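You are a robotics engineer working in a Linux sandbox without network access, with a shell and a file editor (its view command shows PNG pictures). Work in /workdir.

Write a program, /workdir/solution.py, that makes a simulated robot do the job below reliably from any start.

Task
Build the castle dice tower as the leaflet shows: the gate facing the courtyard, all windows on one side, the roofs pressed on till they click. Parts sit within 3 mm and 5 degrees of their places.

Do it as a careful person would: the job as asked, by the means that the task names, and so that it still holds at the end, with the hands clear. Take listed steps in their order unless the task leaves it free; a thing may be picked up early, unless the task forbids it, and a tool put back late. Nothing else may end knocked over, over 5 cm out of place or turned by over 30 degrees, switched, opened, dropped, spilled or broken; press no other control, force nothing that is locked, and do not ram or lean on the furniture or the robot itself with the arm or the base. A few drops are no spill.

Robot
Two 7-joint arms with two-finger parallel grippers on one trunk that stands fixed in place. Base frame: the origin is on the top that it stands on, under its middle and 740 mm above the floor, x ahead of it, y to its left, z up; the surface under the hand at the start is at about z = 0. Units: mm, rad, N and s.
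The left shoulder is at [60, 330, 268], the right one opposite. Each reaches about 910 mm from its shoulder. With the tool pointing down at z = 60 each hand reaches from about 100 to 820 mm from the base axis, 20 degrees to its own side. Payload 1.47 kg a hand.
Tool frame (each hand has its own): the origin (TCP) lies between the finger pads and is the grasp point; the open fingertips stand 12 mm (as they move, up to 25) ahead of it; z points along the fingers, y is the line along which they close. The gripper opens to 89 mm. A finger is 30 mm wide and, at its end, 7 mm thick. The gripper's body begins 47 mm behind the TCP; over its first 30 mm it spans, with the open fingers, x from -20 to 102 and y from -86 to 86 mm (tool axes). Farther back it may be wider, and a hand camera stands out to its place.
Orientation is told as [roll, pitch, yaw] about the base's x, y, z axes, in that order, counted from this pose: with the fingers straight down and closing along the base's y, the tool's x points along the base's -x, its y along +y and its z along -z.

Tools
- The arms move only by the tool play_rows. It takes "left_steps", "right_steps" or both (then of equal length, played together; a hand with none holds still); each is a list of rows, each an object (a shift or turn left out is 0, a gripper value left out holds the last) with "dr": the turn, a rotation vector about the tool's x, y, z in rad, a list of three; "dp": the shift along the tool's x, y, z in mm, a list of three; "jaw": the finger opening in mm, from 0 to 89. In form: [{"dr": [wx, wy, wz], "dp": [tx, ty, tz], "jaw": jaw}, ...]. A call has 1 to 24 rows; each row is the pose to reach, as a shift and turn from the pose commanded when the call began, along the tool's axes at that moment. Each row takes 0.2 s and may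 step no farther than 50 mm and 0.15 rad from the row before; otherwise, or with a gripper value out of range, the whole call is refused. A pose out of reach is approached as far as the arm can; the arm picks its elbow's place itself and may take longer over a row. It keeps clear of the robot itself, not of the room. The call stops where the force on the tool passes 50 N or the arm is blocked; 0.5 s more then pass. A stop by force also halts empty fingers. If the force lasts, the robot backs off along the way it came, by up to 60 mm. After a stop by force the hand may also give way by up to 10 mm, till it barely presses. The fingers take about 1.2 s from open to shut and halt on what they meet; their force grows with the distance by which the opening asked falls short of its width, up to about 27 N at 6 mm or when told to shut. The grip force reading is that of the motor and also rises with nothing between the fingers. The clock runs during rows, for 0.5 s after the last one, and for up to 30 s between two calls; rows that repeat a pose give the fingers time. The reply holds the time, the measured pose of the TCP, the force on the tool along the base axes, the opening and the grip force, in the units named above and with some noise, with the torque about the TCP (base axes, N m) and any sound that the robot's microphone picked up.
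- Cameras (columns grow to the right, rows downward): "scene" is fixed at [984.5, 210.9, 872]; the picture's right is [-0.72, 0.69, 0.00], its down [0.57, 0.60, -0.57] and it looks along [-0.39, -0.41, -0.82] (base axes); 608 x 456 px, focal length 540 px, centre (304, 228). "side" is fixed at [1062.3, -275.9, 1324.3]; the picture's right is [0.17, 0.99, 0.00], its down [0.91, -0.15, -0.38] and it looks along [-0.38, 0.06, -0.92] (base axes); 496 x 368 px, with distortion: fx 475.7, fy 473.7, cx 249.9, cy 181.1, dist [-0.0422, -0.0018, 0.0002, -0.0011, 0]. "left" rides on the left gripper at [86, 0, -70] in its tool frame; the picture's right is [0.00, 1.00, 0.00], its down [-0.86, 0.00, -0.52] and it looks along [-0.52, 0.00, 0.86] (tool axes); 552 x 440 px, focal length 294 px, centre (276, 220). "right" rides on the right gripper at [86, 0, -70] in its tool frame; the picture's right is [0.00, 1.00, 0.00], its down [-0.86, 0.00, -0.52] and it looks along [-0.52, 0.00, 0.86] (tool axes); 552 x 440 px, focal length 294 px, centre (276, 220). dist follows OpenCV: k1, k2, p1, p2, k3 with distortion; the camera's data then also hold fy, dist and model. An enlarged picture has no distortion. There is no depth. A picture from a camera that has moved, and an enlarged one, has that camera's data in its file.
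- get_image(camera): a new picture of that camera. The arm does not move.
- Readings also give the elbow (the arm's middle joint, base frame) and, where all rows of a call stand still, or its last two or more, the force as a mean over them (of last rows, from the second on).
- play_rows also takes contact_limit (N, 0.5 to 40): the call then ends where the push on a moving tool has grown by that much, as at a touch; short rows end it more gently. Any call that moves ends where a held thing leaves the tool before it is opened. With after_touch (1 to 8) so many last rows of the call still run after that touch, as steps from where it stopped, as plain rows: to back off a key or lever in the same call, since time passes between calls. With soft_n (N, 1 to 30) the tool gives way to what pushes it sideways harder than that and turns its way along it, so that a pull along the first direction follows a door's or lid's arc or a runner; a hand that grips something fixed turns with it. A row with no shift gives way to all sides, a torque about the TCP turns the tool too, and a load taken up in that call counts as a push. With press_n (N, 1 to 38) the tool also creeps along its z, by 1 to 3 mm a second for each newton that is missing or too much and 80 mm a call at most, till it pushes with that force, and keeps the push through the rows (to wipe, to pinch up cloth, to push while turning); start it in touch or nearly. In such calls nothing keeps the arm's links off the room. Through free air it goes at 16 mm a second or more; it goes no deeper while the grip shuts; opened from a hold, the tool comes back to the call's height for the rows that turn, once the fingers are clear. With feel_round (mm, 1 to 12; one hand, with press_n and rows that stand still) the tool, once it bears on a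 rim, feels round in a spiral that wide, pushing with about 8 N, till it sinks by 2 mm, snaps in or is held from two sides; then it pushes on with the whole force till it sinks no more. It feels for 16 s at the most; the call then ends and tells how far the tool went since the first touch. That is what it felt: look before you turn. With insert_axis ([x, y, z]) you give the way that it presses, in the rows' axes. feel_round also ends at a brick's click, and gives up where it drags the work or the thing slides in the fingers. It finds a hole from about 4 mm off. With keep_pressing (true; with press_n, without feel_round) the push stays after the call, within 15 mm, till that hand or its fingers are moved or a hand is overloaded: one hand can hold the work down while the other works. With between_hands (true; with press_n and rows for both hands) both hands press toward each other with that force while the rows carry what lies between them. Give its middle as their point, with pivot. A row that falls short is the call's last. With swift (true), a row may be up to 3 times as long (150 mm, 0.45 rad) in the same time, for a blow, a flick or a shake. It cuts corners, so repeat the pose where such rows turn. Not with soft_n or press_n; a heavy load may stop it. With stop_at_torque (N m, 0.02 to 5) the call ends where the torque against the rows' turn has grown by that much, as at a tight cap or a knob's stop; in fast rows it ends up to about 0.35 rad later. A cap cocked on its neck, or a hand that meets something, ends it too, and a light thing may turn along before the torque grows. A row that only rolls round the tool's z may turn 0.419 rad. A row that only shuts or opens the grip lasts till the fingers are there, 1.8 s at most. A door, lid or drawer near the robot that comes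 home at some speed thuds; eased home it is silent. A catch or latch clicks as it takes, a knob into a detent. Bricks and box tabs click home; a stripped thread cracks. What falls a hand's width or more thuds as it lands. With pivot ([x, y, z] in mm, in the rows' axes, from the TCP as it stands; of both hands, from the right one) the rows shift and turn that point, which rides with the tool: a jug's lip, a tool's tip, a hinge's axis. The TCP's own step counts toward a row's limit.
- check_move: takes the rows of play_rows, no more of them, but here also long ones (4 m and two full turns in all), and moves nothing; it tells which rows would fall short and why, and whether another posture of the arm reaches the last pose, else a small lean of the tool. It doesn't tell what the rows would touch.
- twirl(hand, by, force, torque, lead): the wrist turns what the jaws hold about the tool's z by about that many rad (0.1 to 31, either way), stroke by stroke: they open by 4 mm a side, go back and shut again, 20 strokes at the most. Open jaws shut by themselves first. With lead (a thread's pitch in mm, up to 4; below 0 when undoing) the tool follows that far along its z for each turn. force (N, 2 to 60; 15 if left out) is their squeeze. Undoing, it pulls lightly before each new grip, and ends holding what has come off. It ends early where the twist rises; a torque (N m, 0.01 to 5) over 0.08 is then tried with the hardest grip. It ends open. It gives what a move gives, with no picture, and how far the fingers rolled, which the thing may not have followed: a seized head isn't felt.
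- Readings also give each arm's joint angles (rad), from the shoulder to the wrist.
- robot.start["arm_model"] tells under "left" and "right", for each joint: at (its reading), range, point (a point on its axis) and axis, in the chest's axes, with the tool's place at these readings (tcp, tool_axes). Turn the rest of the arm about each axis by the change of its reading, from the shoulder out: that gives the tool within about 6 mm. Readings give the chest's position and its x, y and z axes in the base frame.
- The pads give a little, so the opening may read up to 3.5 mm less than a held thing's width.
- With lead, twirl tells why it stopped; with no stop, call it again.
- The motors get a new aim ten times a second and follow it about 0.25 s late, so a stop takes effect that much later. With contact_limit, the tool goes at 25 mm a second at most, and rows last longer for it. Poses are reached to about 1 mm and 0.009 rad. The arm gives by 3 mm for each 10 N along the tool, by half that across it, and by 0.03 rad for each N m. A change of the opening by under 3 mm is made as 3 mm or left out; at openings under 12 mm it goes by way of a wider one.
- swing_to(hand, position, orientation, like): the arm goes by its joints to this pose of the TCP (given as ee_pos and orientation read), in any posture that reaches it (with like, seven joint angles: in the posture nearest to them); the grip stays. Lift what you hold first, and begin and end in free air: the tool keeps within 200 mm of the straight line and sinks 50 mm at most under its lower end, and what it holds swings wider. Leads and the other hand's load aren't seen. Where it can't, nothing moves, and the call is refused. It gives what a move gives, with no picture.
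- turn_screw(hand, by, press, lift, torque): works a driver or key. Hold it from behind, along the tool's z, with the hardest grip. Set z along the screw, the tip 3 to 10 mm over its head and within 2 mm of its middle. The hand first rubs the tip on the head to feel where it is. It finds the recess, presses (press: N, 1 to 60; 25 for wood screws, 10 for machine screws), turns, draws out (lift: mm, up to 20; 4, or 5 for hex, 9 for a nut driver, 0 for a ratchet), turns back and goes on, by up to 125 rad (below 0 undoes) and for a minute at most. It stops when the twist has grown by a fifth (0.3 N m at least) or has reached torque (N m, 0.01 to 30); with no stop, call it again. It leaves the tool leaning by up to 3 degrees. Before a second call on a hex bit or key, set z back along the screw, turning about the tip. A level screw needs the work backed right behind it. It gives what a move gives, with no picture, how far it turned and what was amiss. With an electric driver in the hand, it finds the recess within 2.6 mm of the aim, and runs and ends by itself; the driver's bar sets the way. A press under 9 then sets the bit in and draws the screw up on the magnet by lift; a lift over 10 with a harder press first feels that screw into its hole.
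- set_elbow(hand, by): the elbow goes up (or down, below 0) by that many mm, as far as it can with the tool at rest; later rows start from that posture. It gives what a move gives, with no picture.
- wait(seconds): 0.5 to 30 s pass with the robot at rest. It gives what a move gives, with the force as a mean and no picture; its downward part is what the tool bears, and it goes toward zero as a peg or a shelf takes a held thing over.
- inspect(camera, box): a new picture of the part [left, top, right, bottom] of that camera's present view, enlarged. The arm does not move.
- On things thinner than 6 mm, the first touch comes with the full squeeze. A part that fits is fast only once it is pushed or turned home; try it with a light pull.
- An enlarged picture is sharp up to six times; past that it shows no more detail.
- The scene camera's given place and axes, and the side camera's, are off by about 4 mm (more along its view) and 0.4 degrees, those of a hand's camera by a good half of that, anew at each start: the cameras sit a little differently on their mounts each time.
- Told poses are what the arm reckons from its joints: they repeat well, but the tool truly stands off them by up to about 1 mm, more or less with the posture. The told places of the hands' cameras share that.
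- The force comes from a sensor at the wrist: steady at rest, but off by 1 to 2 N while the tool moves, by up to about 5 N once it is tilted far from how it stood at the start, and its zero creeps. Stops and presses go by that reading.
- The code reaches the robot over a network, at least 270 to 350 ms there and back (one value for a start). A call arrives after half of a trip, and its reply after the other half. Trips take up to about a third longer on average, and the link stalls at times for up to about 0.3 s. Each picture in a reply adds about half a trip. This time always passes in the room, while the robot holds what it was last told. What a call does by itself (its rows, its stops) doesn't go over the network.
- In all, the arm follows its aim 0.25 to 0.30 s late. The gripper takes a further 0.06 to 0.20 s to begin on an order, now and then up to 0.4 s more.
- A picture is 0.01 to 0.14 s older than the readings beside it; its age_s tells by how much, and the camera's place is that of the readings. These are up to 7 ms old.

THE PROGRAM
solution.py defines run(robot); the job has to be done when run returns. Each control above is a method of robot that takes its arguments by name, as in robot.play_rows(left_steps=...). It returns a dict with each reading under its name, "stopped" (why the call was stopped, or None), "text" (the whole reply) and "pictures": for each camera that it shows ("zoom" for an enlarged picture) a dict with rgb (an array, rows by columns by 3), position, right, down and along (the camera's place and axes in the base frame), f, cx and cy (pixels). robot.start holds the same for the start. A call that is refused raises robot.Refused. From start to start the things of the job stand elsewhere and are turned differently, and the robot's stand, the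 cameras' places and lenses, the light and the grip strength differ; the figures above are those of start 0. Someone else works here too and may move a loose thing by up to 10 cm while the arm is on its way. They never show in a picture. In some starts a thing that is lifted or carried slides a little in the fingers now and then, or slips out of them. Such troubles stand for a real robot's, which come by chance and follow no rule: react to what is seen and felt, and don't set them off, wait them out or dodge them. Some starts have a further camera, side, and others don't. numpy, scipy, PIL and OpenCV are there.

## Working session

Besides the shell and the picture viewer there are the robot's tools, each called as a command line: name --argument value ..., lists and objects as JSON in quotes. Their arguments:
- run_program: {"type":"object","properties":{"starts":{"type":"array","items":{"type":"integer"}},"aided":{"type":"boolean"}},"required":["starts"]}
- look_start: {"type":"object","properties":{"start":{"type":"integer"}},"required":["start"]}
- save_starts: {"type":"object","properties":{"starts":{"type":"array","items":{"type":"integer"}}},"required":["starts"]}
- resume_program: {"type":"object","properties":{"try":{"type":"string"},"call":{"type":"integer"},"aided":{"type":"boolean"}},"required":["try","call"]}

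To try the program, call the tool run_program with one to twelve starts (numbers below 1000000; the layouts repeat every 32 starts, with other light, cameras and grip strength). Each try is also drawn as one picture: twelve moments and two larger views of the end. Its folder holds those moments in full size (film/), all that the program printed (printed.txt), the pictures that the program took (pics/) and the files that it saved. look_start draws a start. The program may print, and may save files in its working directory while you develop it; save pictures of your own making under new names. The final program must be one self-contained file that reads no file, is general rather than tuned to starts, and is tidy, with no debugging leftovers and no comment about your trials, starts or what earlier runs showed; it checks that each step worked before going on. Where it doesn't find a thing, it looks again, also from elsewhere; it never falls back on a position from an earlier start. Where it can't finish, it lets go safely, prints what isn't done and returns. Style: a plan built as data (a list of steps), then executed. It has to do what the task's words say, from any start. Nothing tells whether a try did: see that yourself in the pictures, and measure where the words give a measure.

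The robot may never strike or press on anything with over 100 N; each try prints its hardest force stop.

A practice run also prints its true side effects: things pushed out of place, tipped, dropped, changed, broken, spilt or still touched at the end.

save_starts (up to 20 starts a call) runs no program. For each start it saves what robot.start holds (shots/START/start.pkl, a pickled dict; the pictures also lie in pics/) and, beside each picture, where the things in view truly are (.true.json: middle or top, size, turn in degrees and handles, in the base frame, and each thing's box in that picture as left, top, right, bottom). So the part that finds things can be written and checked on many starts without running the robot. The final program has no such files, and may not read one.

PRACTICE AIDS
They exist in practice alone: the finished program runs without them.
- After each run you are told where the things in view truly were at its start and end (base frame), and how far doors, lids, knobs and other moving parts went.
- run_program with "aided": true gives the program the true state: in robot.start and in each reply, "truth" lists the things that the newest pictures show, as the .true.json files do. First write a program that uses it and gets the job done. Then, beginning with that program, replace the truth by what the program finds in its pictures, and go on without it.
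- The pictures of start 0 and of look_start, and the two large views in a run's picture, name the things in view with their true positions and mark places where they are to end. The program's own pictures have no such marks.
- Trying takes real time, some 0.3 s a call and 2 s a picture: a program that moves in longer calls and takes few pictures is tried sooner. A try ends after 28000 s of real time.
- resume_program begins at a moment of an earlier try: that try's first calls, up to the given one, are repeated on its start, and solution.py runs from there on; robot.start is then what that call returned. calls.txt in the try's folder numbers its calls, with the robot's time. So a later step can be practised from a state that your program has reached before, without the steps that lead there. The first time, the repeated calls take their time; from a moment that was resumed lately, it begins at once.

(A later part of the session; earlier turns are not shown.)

View /workdir/tmp/a.png

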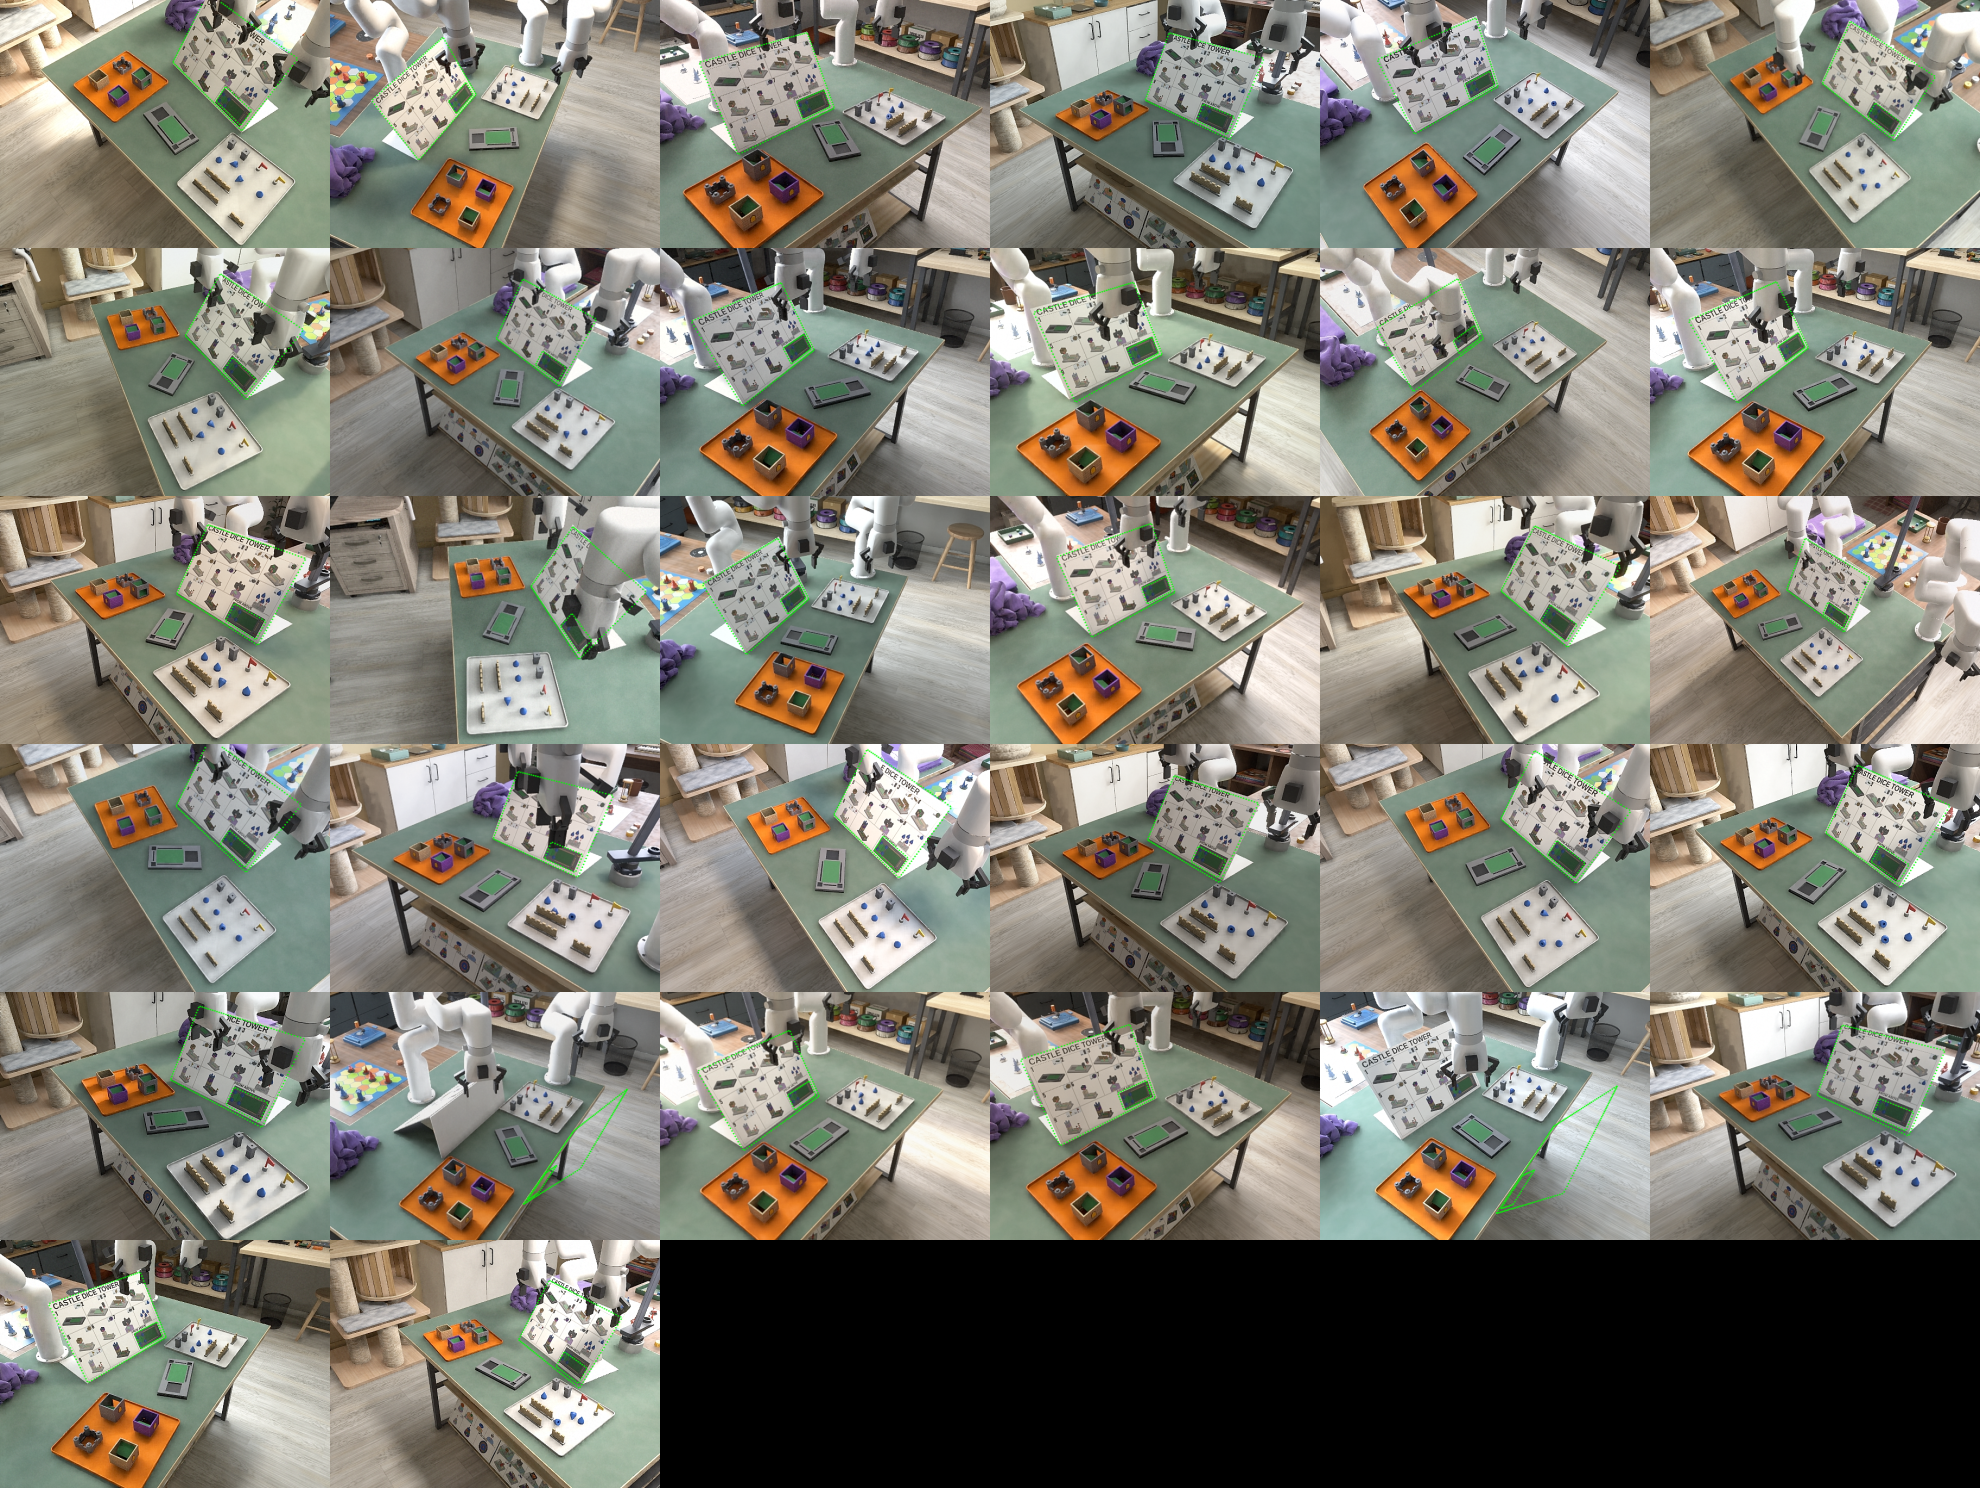

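```bash
cd /workdir && ls -la . src dev tmp runs && cat src/a_head.py src/b_shapes.py
```

```text
.:
total 48
drwxr-xr-x  9 agent agent  4096 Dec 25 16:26 .
drwxr-xr-x 22 root  root   4096 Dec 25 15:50 ..
drwxr-xr-x  2 agent agent  4096 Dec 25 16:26 dev
drwxr-xr-x  2 agent agent  4096 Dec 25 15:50 pics
drwxr-xr-x 11 agent agent  4096 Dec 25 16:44 runs
drwxr-xr-x 34 agent agent  4096 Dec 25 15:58 shots
-rw-r--r--  1 agent agent 10206 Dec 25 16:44 solution.py
drwxr-xr-x  2 agent agent  4096 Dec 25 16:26 src
drwxr-xr-x  3 agent agent  4096 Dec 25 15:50 start0
drwxr-xr-x  2 agent agent  4096 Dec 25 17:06 tmp

dev:
total 36
drwxr-xr-x 2 agent agent 4096 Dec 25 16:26 .
drwxr-xr-x 9 agent agent 4096 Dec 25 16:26 ..
-rw-r--r-- 1 agent agent 2723 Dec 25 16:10 base.py
-rw-r--r-- 1 agent agent 7084 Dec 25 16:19 dims.py
-rw-r--r-- 1 agent agent  591 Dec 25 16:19 geom.py
-rw-r--r-- 1 agent agent 2470 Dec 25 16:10 kin.py
-rw-r--r-- 1 agent agent 1374 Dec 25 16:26 load.py
-rw-r--r-- 1 agent agent 1086 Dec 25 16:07 ortho.py

runs:
total 44
drwxr-xr-x 11 agent agent 4096 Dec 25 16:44 .
drwxr-xr-x  9 agent agent 4096 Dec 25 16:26 ..
drwxr-xr-x  3 agent agent 4096 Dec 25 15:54 002_start1
drwxr-xr-x  4 agent agent 4096 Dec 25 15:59 004_start2
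drwxr-xr-x  4 agent agent 4096 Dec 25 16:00 005_start2
drwxr-xr-x  4 agent agent 4096 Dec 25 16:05 006_start0
drwxr-xr-x  4 agent agent 4096 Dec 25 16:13 007_start2
drwxr-xr-x  4 agent agent 4096 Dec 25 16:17 008_start2
drwxr-xr-x  4 agent agent 4096 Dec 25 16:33 009_start0
drwxr-xr-x  4 agent agent 4096 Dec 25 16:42 010_start0
drwxr-xr-x  4 agent agent 4096 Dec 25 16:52 011_start0

src:
total 44
drwxr-xr-x 2 agent agent  4096 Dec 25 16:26 .
drwxr-xr-x 9 agent agent  4096 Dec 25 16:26 ..
-rw-r--r-- 1 agent agent  1906 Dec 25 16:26 a_head.py
-rw-r--r-- 1 agent agent 11615 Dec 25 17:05 b_shapes.py
-rw-r--r-- 1 agent agent 17424 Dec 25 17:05 c_vision.py

tmp:
total 22840
drwxr-xr-x 2 agent agent    4096 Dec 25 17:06 .
drwxr-xr-x 9 agent agent    4096 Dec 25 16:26 ..
-rw-r--r-- 1 agent agent   30945 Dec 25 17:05 _all.py
-rw-r--r-- 1 agent agent 4835800 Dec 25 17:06 a.png
-rw-r--r-- 1 agent agent 4848743 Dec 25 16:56 b.png
-rw-r--r-- 1 agent agent     460 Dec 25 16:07 c1.py
-rw-r--r-- 1 agent agent     790 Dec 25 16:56 c2.py
-rw-r--r-- 1 agent agent     748 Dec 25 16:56 c3.py
-rw-r--r-- 1 agent agent     367 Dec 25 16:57 c4.py
-rw-r--r-- 1 agent agent    3923 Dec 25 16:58 c5.py
-rw-r--r-- 1 agent agent     354 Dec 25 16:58 c6.py
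-rw-r--r-- 1 agent agent    2894 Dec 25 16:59 c7.py
-rw-r--r-- 1 agent agent    2118 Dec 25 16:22 col.py
-rw-r--r-- 1 agent agent    1716 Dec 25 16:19 d1.py
-rw-r--r-- 1 agent agent    1742 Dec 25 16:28 e1.py
-rw-r--r-- 1 agent agent    4425 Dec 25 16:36 e2.py
-rw-r--r-- 1 agent agent    3329 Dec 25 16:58 fing.pkl
-rw-r--r-- 1 agent agent   20581 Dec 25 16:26 fixed.pkl
-rw-r--r-- 1 agent agent     886 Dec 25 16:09 k0.py
-rw-r--r-- 1 agent agent     731 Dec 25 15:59 lay.py
-rw-r--r-- 1 agent agent   20858 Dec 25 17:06 leaf.pkl
-rw-r--r-- 1 agent agent     914 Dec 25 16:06 leaf.py
-rw-r--r-- 1 agent agent 1645173 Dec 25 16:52 m0.png
-rw-r--r-- 1 agent agent 3992817 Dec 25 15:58 m1.png
-rw-r--r-- 1 agent agent 3935800 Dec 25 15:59 m2.png
-rw-r--r-- 1 agent agent 3947360 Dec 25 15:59 m3.png
-rw-r--r-- 1 agent agent     377 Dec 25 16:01 mm.py
-rw-r--r-- 1 agent agent     625 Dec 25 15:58 mont.py
-rw-r--r-- 1 agent agent     455 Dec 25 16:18 mount.py
-rw-r--r-- 1 agent agent    1103 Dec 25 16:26 t1.py
-rw-r--r-- 1 agent agent    1186 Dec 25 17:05 t2.py
"""Builds the castle dice tower of the leaflet with two arms and their cameras.

Units are mm, rad and N. Poses are 4 x 4 matrices in the base frame. A part's own frame has
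its origin under its middle and z up; x runs along a rampart, toward the gate, along a flag,
and on the courtyard from the tower to the pillars. Windows lie on the -y side.
"""
from dataclasses import dataclass
from functools import cached_property, lru_cache
from itertools import product

import cv2
import numpy as np
from numpy.linalg import inv, norm
from scipy.spatial import ConvexHull
from scipy.spatial.transform import Rotation

DEG = np.pi / 180
UP = np.array([0.0, 0.0, 1.0])


class Trouble(Exception):
    """A step did not work out."""


# ------------------------------------------------------------------ poses

def frame(xyz=(0, 0, 0), yaw=0.0, pitch=0.0, roll=0.0):
    pose = np.eye(4)
    pose[:3, :3] = Rotation.from_euler("xyz", [roll, pitch, yaw]).as_matrix()
    pose[:3, 3] = xyz
    return pose


def from_vector(v):
    """The pose of a shift v[:3] and a rotation vector v[3:]."""
    pose = np.eye(4)
    pose[:3, :3] = Rotation.from_rotvec(v[3:]).as_matrix()
    pose[:3, 3] = v[:3]
    return pose


def to_vector(pose):
    return np.r_[pose[:3, 3], Rotation.from_matrix(pose[:3, :3]).as_rotvec()]


def apply(pose, points):
    return np.asarray(points, float) @ pose[:3, :3].T + pose[:3, 3]


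def shifted(pose, by):
    """The pose moved along the base axes."""
    pose = pose.copy()
    pose[:3, 3] += by
    return pose


def heading(pose):
    return np.arctan2(pose[1, 0], pose[0, 0])


def lean(pose):
    """The angle between the pose's z and the vertical."""
    return np.arccos(np.clip(pose[2, 2], -1, 1))


def apart(a, b):
    """The level distance between two poses."""
    return norm(a[:2, 3] - b[:2, 3])


DOWN = np.diag([-1.0, 1.0, -1.0, 1.0])  # the tool at orientation [0, 0, 0]


# ------------------------------------------------------------------ models of the things

class Shape:
    """Convex solids, with the edges that a camera can see on them."""

    def __init__(self, colour=None, turns=1, lying=()):
        self.colour = colour
        self.turns = turns  # how often its edges look the same in a full turn; 0 for a round thing
        self.rests = [np.eye(4)] + [frame(pitch=p * DEG, roll=r * DEG) for p, r in lying]
        self.solids, self.edges, self.flanks = [], [], []
        self.painted = self.solids  # the solids that bear its colour
        self.ramp = self.window = self.holder = None

    def outline(self, points, closed=True):
        points = [np.array(p, float) for p in points]
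        self.edges += zip(points, points[1:] + points[:1] if closed else points[1:])

    def rectangle(self, x0, x1, y0, y1, z):
        self.outline([(x0, y0, z), (x1, y0, z), (x1, y1, z), (x0, y1, z)])

    def uprights(self, x0, x1, y0, y1, z0, z1):
        for x, y in product((x0, x1), (y0, y1)):
            self.outline([(x, y, z0), (x, y, z1)], closed=False)

    def block(self, x0, x1, y0, y1, z0, z1):
        self.solids.append(np.array(list(product((x0, x1), (y0, y1), (z0, z1))), float))

    def box(self, x0, x1, y0, y1, z0, z1, rims=None):
        self.block(x0, x1, y0, y1, z0, z1)
        self.uprights(x0, x1, y0, y1, z0, z1)
        for z in (z0, z1) if rims is None else rims:
            self.rectangle(x0, x1, y0, y1, z)

    @staticmethod
    def circle(x, y, z, radius, count=20):
        angles = np.arange(count) * 2 * np.pi / count
        return np.c_[x + radius * np.cos(angles), y + radius * np.sin(angles), np.full(count, z)]

    def ring(self, x, y, z, radius):
        count = int(np.clip(4 * radius, 10, 32))
        self.outline(self.circle(x, y, z, radius / np.cos(np.pi / count), count))

    def cone(self, x, y, z0, r0, z1, r1):
        self.solids.append(np.r_[self.circle(x, y, z0, r0), self.circle(x, y, z1, r1)])
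        self.flanks.append((x, y, z0, r0, z1, r1))

    @cached_property
    def corners(self):
        return np.concatenate(self.solids)

    @cached_property
    def middle(self):
        return (self.corners.min(0) + self.corners.max(0)) / 2

    @cached_property
    def radius(self):
        return norm(self.corners - self.middle, axis=1).max()

    @cached_property
    def planes(self):
        """For each solid, its faces as rows [normal, offset]; inside is below zero."""
        return [np.unique(ConvexHull(s).equations.round(4), axis=0) for s in self.solids]

    def stood(self, pose, level):
        """The pose raised or lowered till the thing touches the level."""
        return shifted(pose, (level - apply(pose, self.corners)[:, 2].min()) * UP)

    def hides(self, points, eye):
        hidden = np.zeros(len(points), bool)
        for planes in self.planes:
            depth = -(points @ planes[:, :3].T + planes[:, 3]) - 0.06
            rate = (eye - points) @ planes[:, :3].T + 1e-9
            enter = np.where(rate < 0, depth / rate, 0).max(1)
            leave = np.where(rate > 0, depth / rate, 1).min(1)
            hidden |= np.maximum(enter, 0) < np.minimum(leave, 1)
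        return hidden

    def distance(self, points):
        """A lower bound on the distance of the points from the thing."""
        return np.min([(points @ p[:, :3].T + p[:, 3]).max(-1) for p in self.planes], axis=0)

    def samples(self, eye, spacing):
        """Points on the edges and outlines that show from the eye, and their directions."""
        lines = list(self.edges)
        for x, y, z0, r0, z1, r1 in self.flanks:
            dx, dy, dz = eye - (x, y, z0)
            cosine = (r0 - dz * (r0 - r1) / (z1 - z0)) / max(np.hypot(dx, dy), 1e-6)
            if abs(cosine) < 1:
                for a in np.arctan2(dy, dx) + np.array([1, -1]) * np.arccos(cosine):
                    lines.append([(x + r * np.cos(a), y + r * np.sin(a), z) for r, z in ((r0, z0), (r1, z1))])
        lines = np.array(lines, float)
        spans = lines[:, 1] - lines[:, 0]
        lengths = norm(spans, axis=1)
        counts = np.maximum(1, np.round(lengths / spacing)).astype(int)
        which = np.repeat(np.arange(len(lines)), counts)
        along = np.concatenate([(np.arange(n) + 0.5) / n for n in counts])
        points = lines[which, 0] + spans[which] * along[:, None]
        seen = ~self.hides(points, eye)
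        return points[seen], (spans / lengths[:, None])[which][seen]


SOCKET_DEPTH = 6.0  # how far a part goes into the courtyard or the storey under it
COURT_TOP = 14.0
TRAY_FLOOR = 4.0
TOWER_X, PILLAR_X, RAMPART_X, SIDE_Y = -64.0, 81.0, 19.0, 36.0
PEG_XY, TURRET_TOP = 22.0, 33.4


def courtyard_shape():
    shape = Shape("felt")
    shape.block(-100, 100, -50, 50, 0, COURT_TOP)
    shape.rectangle(-100, 100, -50, 50, COURT_TOP)
    shape.rectangle(-34, 70, -31, 31, COURT_TOP + 0.2)
    holes = [(TOWER_X, 0, 24.85, 24.85), (PILLAR_X, 0, 2.58, 23.2)]
    for y in (-SIDE_Y, SIDE_Y):
        holes += [(RAMPART_X, y, 48.25, 2.58), (PILLAR_X, y, 9.18, 9.18)]
    for x, y, a, b in holes:
        shape.rectangle(x - a, x + a, y - b, y + b, COURT_TOP)
    shape.painted = [np.array(list(product((-34, 70), (-31, 31), (COURT_TOP,))), float)]
    return shape


def storey_shape(colour, height, ramp):
    """`ramp` gives x and z of the two ends of the green ramp inside."""
    shape = Shape(colour, turns=4, lying=[(90, 0), (180, 0)])
    shape.block(-28, 28, -28, 28, SOCKET_DEPTH, height)
    shape.block(-24.5, 24.5, -24.5, 24.5, 0, SOCKET_DEPTH)
    shape.uprights(-28, 28, -28, 28, SOCKET_DEPTH, height)
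    for half, z in ((28, SOCKET_DEPTH), (28, height), (25.1, height), (24.5, 0)):
        shape.rectangle(-half, half, -half, half, z)
    walls = Shape()
    for a, b in ((-28, -25.1), (25.1, 28)):
        walls.block(a, b, -28, 28, SOCKET_DEPTH, height)
        walls.block(-28, 28, a, b, SOCKET_DEPTH, height)
    shape.painted = walls.solids
    shape.ramp = np.array(ramp, float)
    shape.window = np.array(list(product((-4, 0, 4), (-28.5,), height - np.array([19, 23, 27]))))
    return shape


def crown_shape():
    shape = Shape("stone", turns=4, lying=[(90, 0), (180, 0)])
    wall = Shape()
    wall.block(-27.9, 27.9, 25.05, 28, SOCKET_DEPTH, 21.7)
    wall.box(-5, 5, 25.05, 28, 21.7, 27.6, rims=[27.6])
    wall.outline([(-16, 28, SOCKET_DEPTH), (16, 28, SOCKET_DEPTH)], closed=False)
    for y, side in product((25.05, 28), (-1, 1)):
        wall.outline([(5 * side, y, 21.7), (15 * side, y, 21.7)], closed=False)
    for k in range(4):
        turn = frame(yaw=k * np.pi / 2)
        shape.solids += [apply(turn, s) for s in wall.solids]
        shape.edges += [apply(turn, e) for e in wall.edges]
        x, y, _ = apply(turn, (PEG_XY, PEG_XY, 0))
        shape.cone(x, y, SOCKET_DEPTH, 7.9, TURRET_TOP, 7.9)
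        shape.cone(x, y, TURRET_TOP, 4, 39.3, 4)
        shape.ring(x, y, TURRET_TOP, 7.9)
        shape.ring(x, y, 40, 3.3)
    shape.painted = list(shape.solids)
    shape.block(-24.5, 24.5, -24.5, 24.5, 0, SOCKET_DEPTH)
    return shape


def pillar_shape():
    shape = Shape("stone", turns=4, lying=[(87.8, 0), (180, 0)])
    shape.box(-8.85, 8.85, -8.85, 8.85, 0, 30, rims=[0])
    shape.box(-10, 10, -10, 10, 30, 44)
    shape.rectangle(-2.62, 2.62, -2.62, 2.62, 44)
    return shape


def rampart_shape(half, merlons):
    shape = Shape("tan", turns=2, lying=[(0, 90)])
    shape.box(-half, half, -2.23, 2.23, 0, 28, rims=[0])
    pitch = (2 * half - 10) / (merlons - 1)
    for k in range(merlons):
        x = k * pitch - half
        shape.box(x, x + 10, -2.23, 2.23, 28, 34, rims=[34])
        if k:
            shape.rectangle(x - pitch + 10, x, -2.23, 2.23, 28)
    shape.holder = Shape()
    shape.holder.block(-half - 3.8, half + 3.8, -5.2, 5.2, 0, 6)
    return shape


def roof_shape():
    shape = Shape("blue", turns=0, lying=[(116.8, 0)])
    shape.cone(0, 0, 0, 10.5, 7.6, 10.5)
    shape.cone(0, 0, 7.6, 10.5, 26, 1.2)
    for z, radius in ((0.4, 10.5), (7.6, 10.5), (26, 1.2), (0, 4.3)):
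        shape.ring(0, 0, z, radius)
    return shape


def pennant_shape(colour):
    shape = Shape(colour, lying=[(0, 90), (0, -90)])
    shape.cone(0, 0, 0.8, 2.25, 51.2, 2.25)
    shape.cone(0, 0, 0, 1.5, 52, 1.5)
    shape.flanks.pop()
    shape.ring(0, 0, 52, 1.5)
    shape.ring(0, 0, 0.8, 2.25)
    flag = [(2.2, 33.2), (22, 36.6), (22, 46.4), (2.2, 49.8)]
    sides = [[(x, y, z) for x, z in flag] for y in (-1.3, 1.3)]
    shape.solids.append(np.concatenate(sides))
    for side in sides:
        shape.outline(side, closed=False)
    for k in (1, 2):
        shape.outline([side[k] for side in sides], closed=False)
    shape.holder = Shape()
    shape.holder.cone(0, 0, 0, 6.8, 13, 6.8)
    return shape


def tray_shape(colour):
    shape = Shape(colour, turns=2)
    for a, b in ((-132, -128), (128, 132)):
        shape.block(-145, 145, a, b, 0, 10)
        shape.block(a + np.sign(a) * 13, b + np.sign(a) * 13, -132, 132, 0, 10)
    shape.block(-145, 145, -132, 132, 0, TRAY_FLOOR - 0.5)
    for side in (-1, 1):
        shape.outline([(-130, 132 * side, 9), (130, 132 * side, 9)], closed=False)
        shape.outline([(145 * side, -117, 9), (145 * side, 117, 9)], closed=False)
    return shape


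def on_board(across, up):
    """Points on the leaflet's board. It faces +x and leans back from its foot, which runs along y."""
    return np.array([(-0.5 * v, u, 0.866 * v) for u, v in product(across, up)])


def leaflet_shape():
    shape = Shape("paper")
    board = on_board((-211, 211), (0, 302))
    shape.outline(board[[0, 1, 3, 2]])
    shape.outline(on_board((60, 195), (12, 81))[[0, 1, 3, 2]])
    shape.solids.append(np.r_[board, [(-300, u, 0) for u in (-211, 211)]])
    return shape


def fingertip(opening):
    """How far the fingers reach past the TCP; they swing on links of 55 mm."""
    return np.sqrt(55 ** 2 - (opening / 2 - 9) ** 2) - 30.04


@lru_cache(None)
def fingers_shape(opening):
    """The fingers and knuckles, in the tool's frame."""
    shape, y, z = Shape(), opening / 2, fingertip(opening)
    for side in (-1, 1):
        shape.block(-16, 16, side * y, side * (y + 7), z - 39, z)
        shape.block(-10, 10, side * y, side * (y + 14), z - 50, z - 12)
        shape.block(-19, 19, side * (y + 3), side * (y + 32), -75, z - 39)
    return shape


def pads_shape(opening):
    """The sharp edges of the finger pads, in the tool's frame."""
    shape, y, z = Shape(), opening / 2, fingertip(opening)
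    shape.block(-1, 1, -1, 1, -1, 1)
    lines = [[(-10, y, z - 0.55), (10, y, z - 0.55)], [(-9, y, z - 37.74), (9, y, z - 37.74)],
             [(16, y + 6.83, z - 11), (16, y + 6.83, z - 2)]]
    lines += [[(x, y, z - 32), (x, y, z - 5)] for x in (-14.53, 14.53)]
    lines += [[(16, y + 3, z - back), (16, y + 6.2, z - back)] for back in (1.73, 39.1)]
    shape.edges = [np.array(line) * (1, side, 1) for line in lines for side in (-1, 1)]
    return shape


SHAPES = {
    "courtyard": courtyard_shape(),
    "pillar": pillar_shape(),
    "long rampart": rampart_shape(47.9, 6),
    "short rampart": rampart_shape(22.9, 3),
    "gatehouse": storey_shape("stone", 60, [(-25, 50.7), (21, 7.5)]),
    "beige storey": storey_shape("tan", 48, [(-1.8, 17), (25, 38.5)]),
    "purple storey": storey_shape("purple", 48, [(-25, 38.5), (1.8, 17)]),
    "crown": crown_shape(),
    "roof": roof_shape(),
    "red pennant": pennant_shape("red"),
    "yellow pennant": pennant_shape("yellow"),
    "orange tray": tray_shape("orange"),
    "white tray": tray_shape("white"),
    "leaflet": leaflet_shape(),
}
```

```bash
cd /workdir && cat src/c_vision.py
```

```text
# ------------------------------------------------------------------ pictures

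def ramp(value, zero, one):
    return np.clip((value - zero) / (one - zero), 0, 1)


def tints(rgb):
    """Warmth, greenness and brightness of each pixel, on a log scale."""
    r, g, b = np.log(cv2.GaussianBlur(rgb.astype(np.float32), (0, 0), 0.7) + 6).transpose(2, 0, 1)
    return np.dstack([(r - b) / 2, g - (r + b) / 2, g])


def mat_tint(rgb):
    """The tint of the green table mat, which serves as the white balance."""
    pixels = tints(rgb)[::3, ::3].reshape(-1, 3)
    tint = np.array([0.0, 0.15, 4.7])
    for width in (0.09, 0.06, 0.05, 0.05):
        near = (np.abs(pixels - tint) < (3 * width, width, 0.8)).all(1)
        if near.sum() > 200:
            tint = np.median(pixels[near], axis=0)
    return tint


def camera_pose(picture):
    axes = np.array([picture[k] for k in ("right", "down", "along")]).T
    return from_vector(np.r_[picture["position"], Rotation.from_matrix(axes).as_rotvec()])


class View:
    """A picture with its camera."""

    def __init__(self, picture, pose=None, mat=None):
        self.pose = camera_pose(picture) if pose is None else pose
        self.f = picture["f"]
        self.centre = np.array([picture["cx"], picture["cy"]]) - 0.5
        self.rgb = np.ascontiguousarray(picture["rgb"])
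        self.size = np.array(self.rgb.shape[1::-1])
        self.mat = mat_tint(self.rgb) if mat is None else mat
        self.colour = lru_cache(None)(self._colour)

    @property
    def eye(self):
        return self.pose[:3, 3]

    def depth(self, points):
        return (np.asarray(points) - self.eye) @ self.pose[:3, 2]

    def project(self, points):
        local = (np.asarray(points) - self.eye) @ self.pose[:3, :3]
        return local[..., :2] / np.maximum(local[..., 2:], 1) * self.f + self.centre

    def on_level(self, pixels, z):
        """Where the pixels' rays meet the level z."""
        flat = (np.asarray(pixels, float) - self.centre) / self.f
        rays = np.concatenate([flat, np.ones(flat.shape[:-1] + (1,))], -1) @ self.pose[:3, :3].T
        return self.eye + rays * ((z - self.eye[2]) / np.minimum(rays[..., 2], -1e-3))[..., None]

    def scale(self, point):
        """Pixels per mm at the point."""
        return self.f / max(self.depth(point), 20.0)

    def inside(self, pixels, border=0):
        return ((pixels >= border) & (pixels < self.size - 1 - border)).all(-1)

    @cached_property
    def tone(self):
        return cv2.GaussianBlur(np.sqrt(self.rgb.astype(np.float32) + 8), (0, 0), 0.8)

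    @cached_property
    def tint(self):
        return tints(self.rgb) - (self.mat - (0, 0.15, 0)).astype(np.float32)

    def _colour(self, name):
        """How well each pixel goes with the named colour, from 0 to 1."""
        warm, green, bright = self.tint.transpose(2, 0, 1)
        strength, hue = np.hypot(warm, green), np.arctan2(green, warm) / DEG

        def hued(middle, half, least):
            off = np.abs((hue - middle + 180) % 360 - 180)
            return ramp(off, half + 6, half - 6) * ramp(strength, 0.75 * least, 1.25 * least)

        neutral = ramp(np.abs(green), 0.11, 0.06) * ramp(np.abs(warm), 0.24, 0.16)
        return {
            "blue": lambda: hued(178, 28, 0.33),
            "purple": lambda: hued(-106, 32, 0.3),
            "red": lambda: hued(-42, 24, 0.35),
            "yellow": lambda: hued(44, 16, 0.55),
            "orange": lambda: hued(14, 24, 0.65),
            "tan": lambda: hued(22, 26, 0.19) * ramp(strength, 0.8, 0.62),
            "felt": lambda: hued(97, 26, 0.33),
            "mat": lambda: ramp(np.abs(green - 0.16), 0.1, 0.06) * ramp(np.abs(warm), 0.24, 0.16),
            "white": lambda: neutral * ramp(bright, 0.05, 0.35),
            "paper": lambda: neutral * ramp(bright, -0.35, -0.05),
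            "dark": lambda: ramp(bright, -0.15, -0.45),
            "stone": lambda: ramp(np.abs(green), 0.14, 0.09) * ramp(np.abs(warm), 0.36, 0.24) * ramp(bright, 0.5, 0.15),
        }[name]().astype(np.float32)

    def tinge(self, name, points):
        """For each point: 1 where it has the named colour, -1 where not, 0 outside the picture."""
        pixels = self.project(points)
        column, row = np.moveaxis(np.clip(np.round(pixels), 0, self.size - 1).astype(int), -1, 0)
        return (2 * self.colour(name)[row, column] - 1) * self.inside(pixels)

    def edge_points(self, shape, pose, others=(), spacing=5.0):
        """The thing's edge points that show here, with their pixels and normals in the picture."""
        spacing /= self.scale(apply(pose, shape.middle))
        points, directions = shape.samples(apply(inv(pose), self.eye), spacing)
        points, directions = apply(pose, points), directions @ pose[:3, :3].T
        pixels = self.project(points)
        keep = self.inside(pixels, 4)
        for other, where in others:
            back = inv(where)
            keep[keep] = ~other.hides(apply(back, points[keep]), apply(back, self.eye))
        along = self.project(points + 0.1 * directions) - pixels
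        keep &= norm(along, axis=1) > 0.02 * self.scale(apply(pose, shape.middle))
        normals = along[keep, ::-1] * (1, -1) / norm(along[keep], axis=1, keepdims=True)
        return points[keep], pixels[keep], normals

    def steepness(self, pixels, normals, reach):
        """Offsets along the normals, half a pixel apart, and the picture's slope at each."""
        offsets = np.arange(-reach - 1, reach + 1.1, 0.5)
        tones = 0
        for aside in (-2.0, 0.0, 2.0):
            spots = (pixels + aside * normals[:, ::-1] * (1, -1))[:, None] + offsets[:, None] * normals[:, None]
            tones = tones + cv2.remap(self.tone, spots.astype(np.float32), None, cv2.INTER_CUBIC,
                                      borderMode=cv2.BORDER_REPLICATE) / 3
        return offsets[1:-1], norm(tones[:, 2:] - tones[:, :-2], axis=2)

    def nearest_edges(self, pixels, normals, reach):
        """How far along each normal an edge lies, and how clear it is."""
        offsets, slope = self.steepness(pixels, normals, reach)
        peaks = (slope[:, 1:-1] >= slope[:, 2:]) & (slope[:, 1:-1] > slope[:, :-2])
        appeal = peaks * np.sqrt(slope[:, 1:-1]) * np.exp(-0.5 * (offsets[1:-1] / (0.6 * reach)) ** 2)
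        best, rows = appeal.argmax(1) + 1, np.arange(len(pixels))
        a, b, c = (slope[rows, best + k] for k in (-1, 0, 1))
        fine = np.clip(0.25 * (a - c) / np.minimum(a - 2 * b + c, -1e-6), -0.5, 0.5)
        return offsets[best] + fine, ramp(b, 0.1, 0.45) * peaks.any(1)

    def sensitivity(self, points, normals, about):
        """Pixels along the normals for each mm and rad of a motion in the frame `about`."""
        local = (points - self.eye) @ self.pose[:3, :3]
        pull = np.c_[normals, -(normals * local[:, :2]).sum(1) / local[:, 2]] * self.f / local[:, 2:]
        pull = pull @ self.pose[:3, :3].T @ about[:3, :3]
        return np.c_[pull, np.cross(apply(inv(about), points), pull)]


@dataclass
class Fit:
    pose: np.ndarray
    quality: float  # the share of the model's edges that the picture bears out


def level_frame(shape, pose):
    """A frame with z up at the thing's middle."""
    return frame(apply(pose, shape.middle), heading(pose))


def best_start(view, shape, pose, ranges, others=(), about=None):
    """Tries a grid of motions (half ranges for the six axes) and gives the pose that best meets edges."""
    about = level_frame(shape, pose) if about is None else about
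    points, pixels, normals = view.edge_points(shape, pose, others, spacing=8.0)
    if len(points) < 8:
        return pose
    gain = view.sensitivity(points, normals, about)
    ranges = np.array(ranges, float)
    travel = ranges * np.sqrt((gain ** 2).mean(0))
    step = max(1.5, (np.prod(2 * travel[ranges > 0] + 1) / 9000) ** (1 / np.count_nonzero(ranges)))
    grid = np.array(list(product(*[np.linspace(-r, r, 2 * int(np.ceil(t / step)) + 1)
                                   for r, t in zip(ranges, travel)])))
    moves = grid @ gain.T
    reach = int(np.abs(moves).max()) + 2
    offsets, slope = view.steepness(pixels, normals, reach)
    slope = cv2.dilate(slope / (slope + 0.4), np.ones((1, 2 * int(step) - 1)))
    columns = np.round((moves - offsets[0]) * 2).astype(int)
    scores = slope[np.arange(len(points)), columns].mean(1)
    scores -= 0.02 * norm(grid / np.maximum(ranges, 1e-9), axis=1)
    return about @ from_vector(grid[scores.argmax()]) @ inv(about) @ pose


def fit(view, shape, pose, freedom, others=(), about=None, start=None, reaches=(5, 3, 2, 2)):
    """Moves the model onto the picture's edges; `freedom` is how far it may stray on each of six axes."""
    about = level_frame(shape, pose) if about is None else about
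    stiffness = np.diag(1 / np.square(freedom))
    motion = np.zeros(6) if start is None else to_vector(inv(about) @ start @ inv(pose) @ about)
    quality = 0.0
    for reach in reaches:
        now = about @ from_vector(motion)
        points, pixels, normals = view.edge_points(shape, now @ inv(about) @ pose, others)
        if len(points) < 10:
            return Fit(pose, 0.0)
        offsets, clear = view.nearest_edges(pixels, normals, reach)
        gain, step = view.sensitivity(points, normals, now), np.zeros(6)
        for width in np.geomspace(reach, 0.25 * reach, 5):
            weights = clear / (1 + ((offsets - gain @ step) / width) ** 2)
            step = np.linalg.solve((gain.T * weights) @ gain + stiffness,
                                   gain.T @ (weights * offsets) - stiffness @ motion)
        motion = to_vector(from_vector(motion) @ from_vector(step))
        quality = float(np.mean(clear * ramp(np.abs(offsets - gain @ step), 1.3, 0.6)))
    return Fit(about @ from_vector(motion) @ inv(about) @ pose, quality)


def silhouette(view, shape, pose, origin, size):
    mask = np.zeros(size[::-1], np.uint8)
    for solid in shape.painted:
        corners = np.round((view.project(apply(pose, solid)) - origin) * 8).astype(np.int32)
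        cv2.fillConvexPoly(mask, cv2.convexHull(corners), 1, shift=3)
    return mask


def colour_match(view, shape, pose, reach):
    """Slides the thing over its level by up to `reach`, to where its colour fills it and ends at its outline."""
    middle = apply(pose, shape.middle)
    scale = view.scale(middle)
    pixels = view.project(apply(pose, shape.corners))
    band, slack = int(np.clip(0.15 * shape.radius, 3, 14) * scale) + 1, int(reach * scale)
    origin = np.floor(pixels.min(0)).astype(int) - band
    size = np.ceil(pixels.max(0)).astype(int) + band - origin
    if size.max() > 1.5 * view.size.max():
        return 0.0, pose
    body = silhouette(view, shape, pose, origin, size)
    border = cv2.dilate(body, np.ones((2 * band + 1,) * 2, np.uint8)) - body
    pattern = (body / max(body.sum(), 1) - border / max(border.sum(), 1)).astype(np.float32)
    move = np.array([[1, 0, slack - origin[0]], [0, 1, slack - origin[1]]], float)
    window = cv2.warpAffine(view.colour(shape.colour), move, tuple(map(int, size + 2 * slack)), flags=cv2.INTER_NEAREST)
    _, score, _, best = cv2.minMaxLoc(cv2.matchTemplate(window, pattern, cv2.TM_CCORR))
    there = view.on_level(view.project(middle) + np.array(best) - slack, middle[2])
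    return score, shifted(pose, there - middle)


def colour_spots(view, shape, level, count, within):
    """The middles of the densest patches of the thing's colour, as points on the level."""
    scale = view.scale(view.on_level(view.size / 2, level))
    blur = max(1.0, 0.3 * shape.radius * scale)
    shrink = min(1.0, 4 / blur)
    density = cv2.resize(view.colour(shape.colour), None, fx=shrink, fy=shrink, interpolation=cv2.INTER_AREA)
    density = cv2.GaussianBlur(density, (0, 0), blur * shrink)
    rows, columns = np.nonzero((density >= cv2.dilate(density, np.ones((9, 9)))) & (density > 0.07))
    order = np.argsort(-density[rows, columns])
    spots = []
    for spot in view.on_level((np.c_[columns, rows][order] + 0.5) / shrink - 0.5, level):
        if len(spots) < count and within(spot) and all(norm(spot - s) > 0.5 * shape.radius for s in spots):
            spots.append(spot)
    return spots


def search(view, shape, rest, floor, count=8, others=()):
    """Finds things of this shape that lie as `rest` does, at any place and heading; best first.

    `floor` gives the level of the ground at a point, or None where the thing cannot be.
    """
    rest = shape.stood(rest, 0)
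    height = apply(rest, shape.middle)[2]
    turns = shape.turns if abs(rest[2, 2]) > 0.99 else 1
    yaws = np.arange(0, 2 * np.pi / turns - 1e-6, 7.5 * DEG) if turns else [0.0]
    found = []
    for spot in colour_spots(view, shape, height, count, lambda point: floor(point) is not None):
        spot = view.on_level(view.project(spot), floor(spot) + height)
        poses = [frame(yaw=yaw) @ rest for yaw in yaws]
        tries = [colour_match(view, shape, shifted(pose, spot - apply(pose, shape.middle)), 0.6 * shape.radius + 4)
                 for pose in poses]
        scores = np.array([score for score, _ in tries])
        peaks = (scores >= np.roll(scores, 1)) & (scores >= np.roll(scores, -1))
        peaks &= scores > max(0.12, 0.7 * scores.max())
        for k in sorted(np.flatnonzero(peaks), key=lambda k: -scores[k])[:3]:
            pose = colour_match(view, shape, tries[k][1], 0.2 * shape.radius + 2)[1]
            play = 2 + 0.08 * shape.radius
            for part in (1.0, 0.4):
                pose = best_start(view, shape, pose, np.array([play, play, 0, 0, 0, 0.16 * bool(turns)]) * part, others)
            result = fit(view, shape, pose, (5, 5, 1, 0.004, 0.004, 0.1), others, reaches=(3, 2, 2))
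            colour = max(colour_match(view, shape, result.pose, 0)[0], 0)
            found.append(Fit(result.pose, result.quality ** 0.7 * colour ** 0.3))
    return sorted(found, key=lambda result: -result.quality)


def storey_turn(view, shape, pose, others):
    """Tells a storey's four sides apart by its ramp and window; gives its pose and the lead of that choice."""
    top, scores = shape.corners[:, 2].max(), []
    mouth = np.array(list(product(np.linspace(-22, 22, 12), np.linspace(-22, 22, 12), (top,))))
    poses = [pose @ frame(yaw=k * np.pi / 2) for k in range(4)]

    def agreement(colour, points, expected):
        seen = np.ones(len(points), bool)
        for other, where in others:
            seen &= ~other.hides(apply(inv(where), points), apply(inv(where), view.eye))
        return np.mean(view.tinge(colour, points) * np.where(expected, 1, -1) * seen)

    for turned in poses:
        eye = apply(inv(turned), view.eye)
        (x0, z0), (x1, z1) = shape.ramp
        normal, rays = np.array([z0 - z1, 0, x1 - x0]), mouth - eye
        steps = (((x0, 0, z0) - eye) @ normal) / (rays @ normal)
        x, y, _ = (eye + rays * steps[:, None]).T
        score = agreement("felt", apply(turned, mouth), (steps > 1) & (x > x0) & (x < x1) & (np.abs(y) < 25))
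        for side in poses:
            if apply(inv(side), view.eye)[1] < -50:
                score += 0.3 * agreement("yellow", apply(side, shape.window), side is turned)
        scores.append(score)
    second, best = np.argsort(scores)[-2:]
    return poses[best], scores[best] - scores[second]


def find_leaflet(views, faces):
    """Finds the leaflet, which faces the point `faces`, by its paper, its dark plan and the mat before it."""
    across, up = np.linspace(-200, 200, 9), np.linspace(100, 290, 4)
    marks = [
        ("paper", 1.0, np.r_[on_board(across, up), on_board(across[:5], (8, 45)), on_board(across[5:], (5,))]),
        ("paper", -0.5, on_board((-223, 223), np.linspace(20, 290, 6))),
        ("dark", 0.7, on_board((70, 100, 155, 185), (20, 73))),
        ("mat", 0.7, np.array([(10, u, 0) for u in across])),
    ]

    def score(places):
        x, y, yaw = places.T[..., None]
        cos, sin, total = np.cos(yaw), np.sin(yaw), 0
        for view, (colour, weight, points) in product(views, marks):
            u, v, z = points.T
            placed = np.stack([x + cos * u - sin * v, y + sin * u + cos * v, z + 0 * x], -1)
            front = (cos * (view.eye[0] - x) + sin * (view.eye[1] - y)) * 0.866 + 0.5 * view.eye[2] > 0
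            total = total + weight * (view.tinge(colour, placed) * front).mean(1)
        return total

    yaw, away, aside = np.array(list(product(np.arange(0, 360, 5) * DEG, range(90, 400, 14), range(-196, 200, 14)))).T
    places = np.c_[faces[0] - away * np.cos(yaw) + aside * np.sin(yaw),
                   faces[1] - away * np.sin(yaw) - aside * np.cos(yaw), yaw]
    for step in (7.0, 3.0):
        best = places[np.argsort(-score(places))[:20]]
        places = (best[:, None] + np.array(list(product((-2, -1, 0, 1, 2), repeat=3))) * (step, step, step / 200))
        places = places.reshape(-1, 3)
    scores = score(places)
    x, y, yaw = places[scores.argmax()]
    return Fit(frame((x, y, 0), yaw), scores.max())


def calibrate(picture, opening, mount):
    """The true pose of a hand's camera in the tool's frame, from the finger pads that it sees."""
    view, pads = View(picture, mount), pads_shape(opening)
    start = best_start(view, pads, np.eye(4), (6, 6, 7, 0, 0, 0.015), about=mount)
    result = fit(view, pads, np.eye(4), (2, 2, 2.5, 0.004, 0.004, 0.004), about=mount, start=start)
    return Fit(inv(result.pose) @ mount, result.quality)
```

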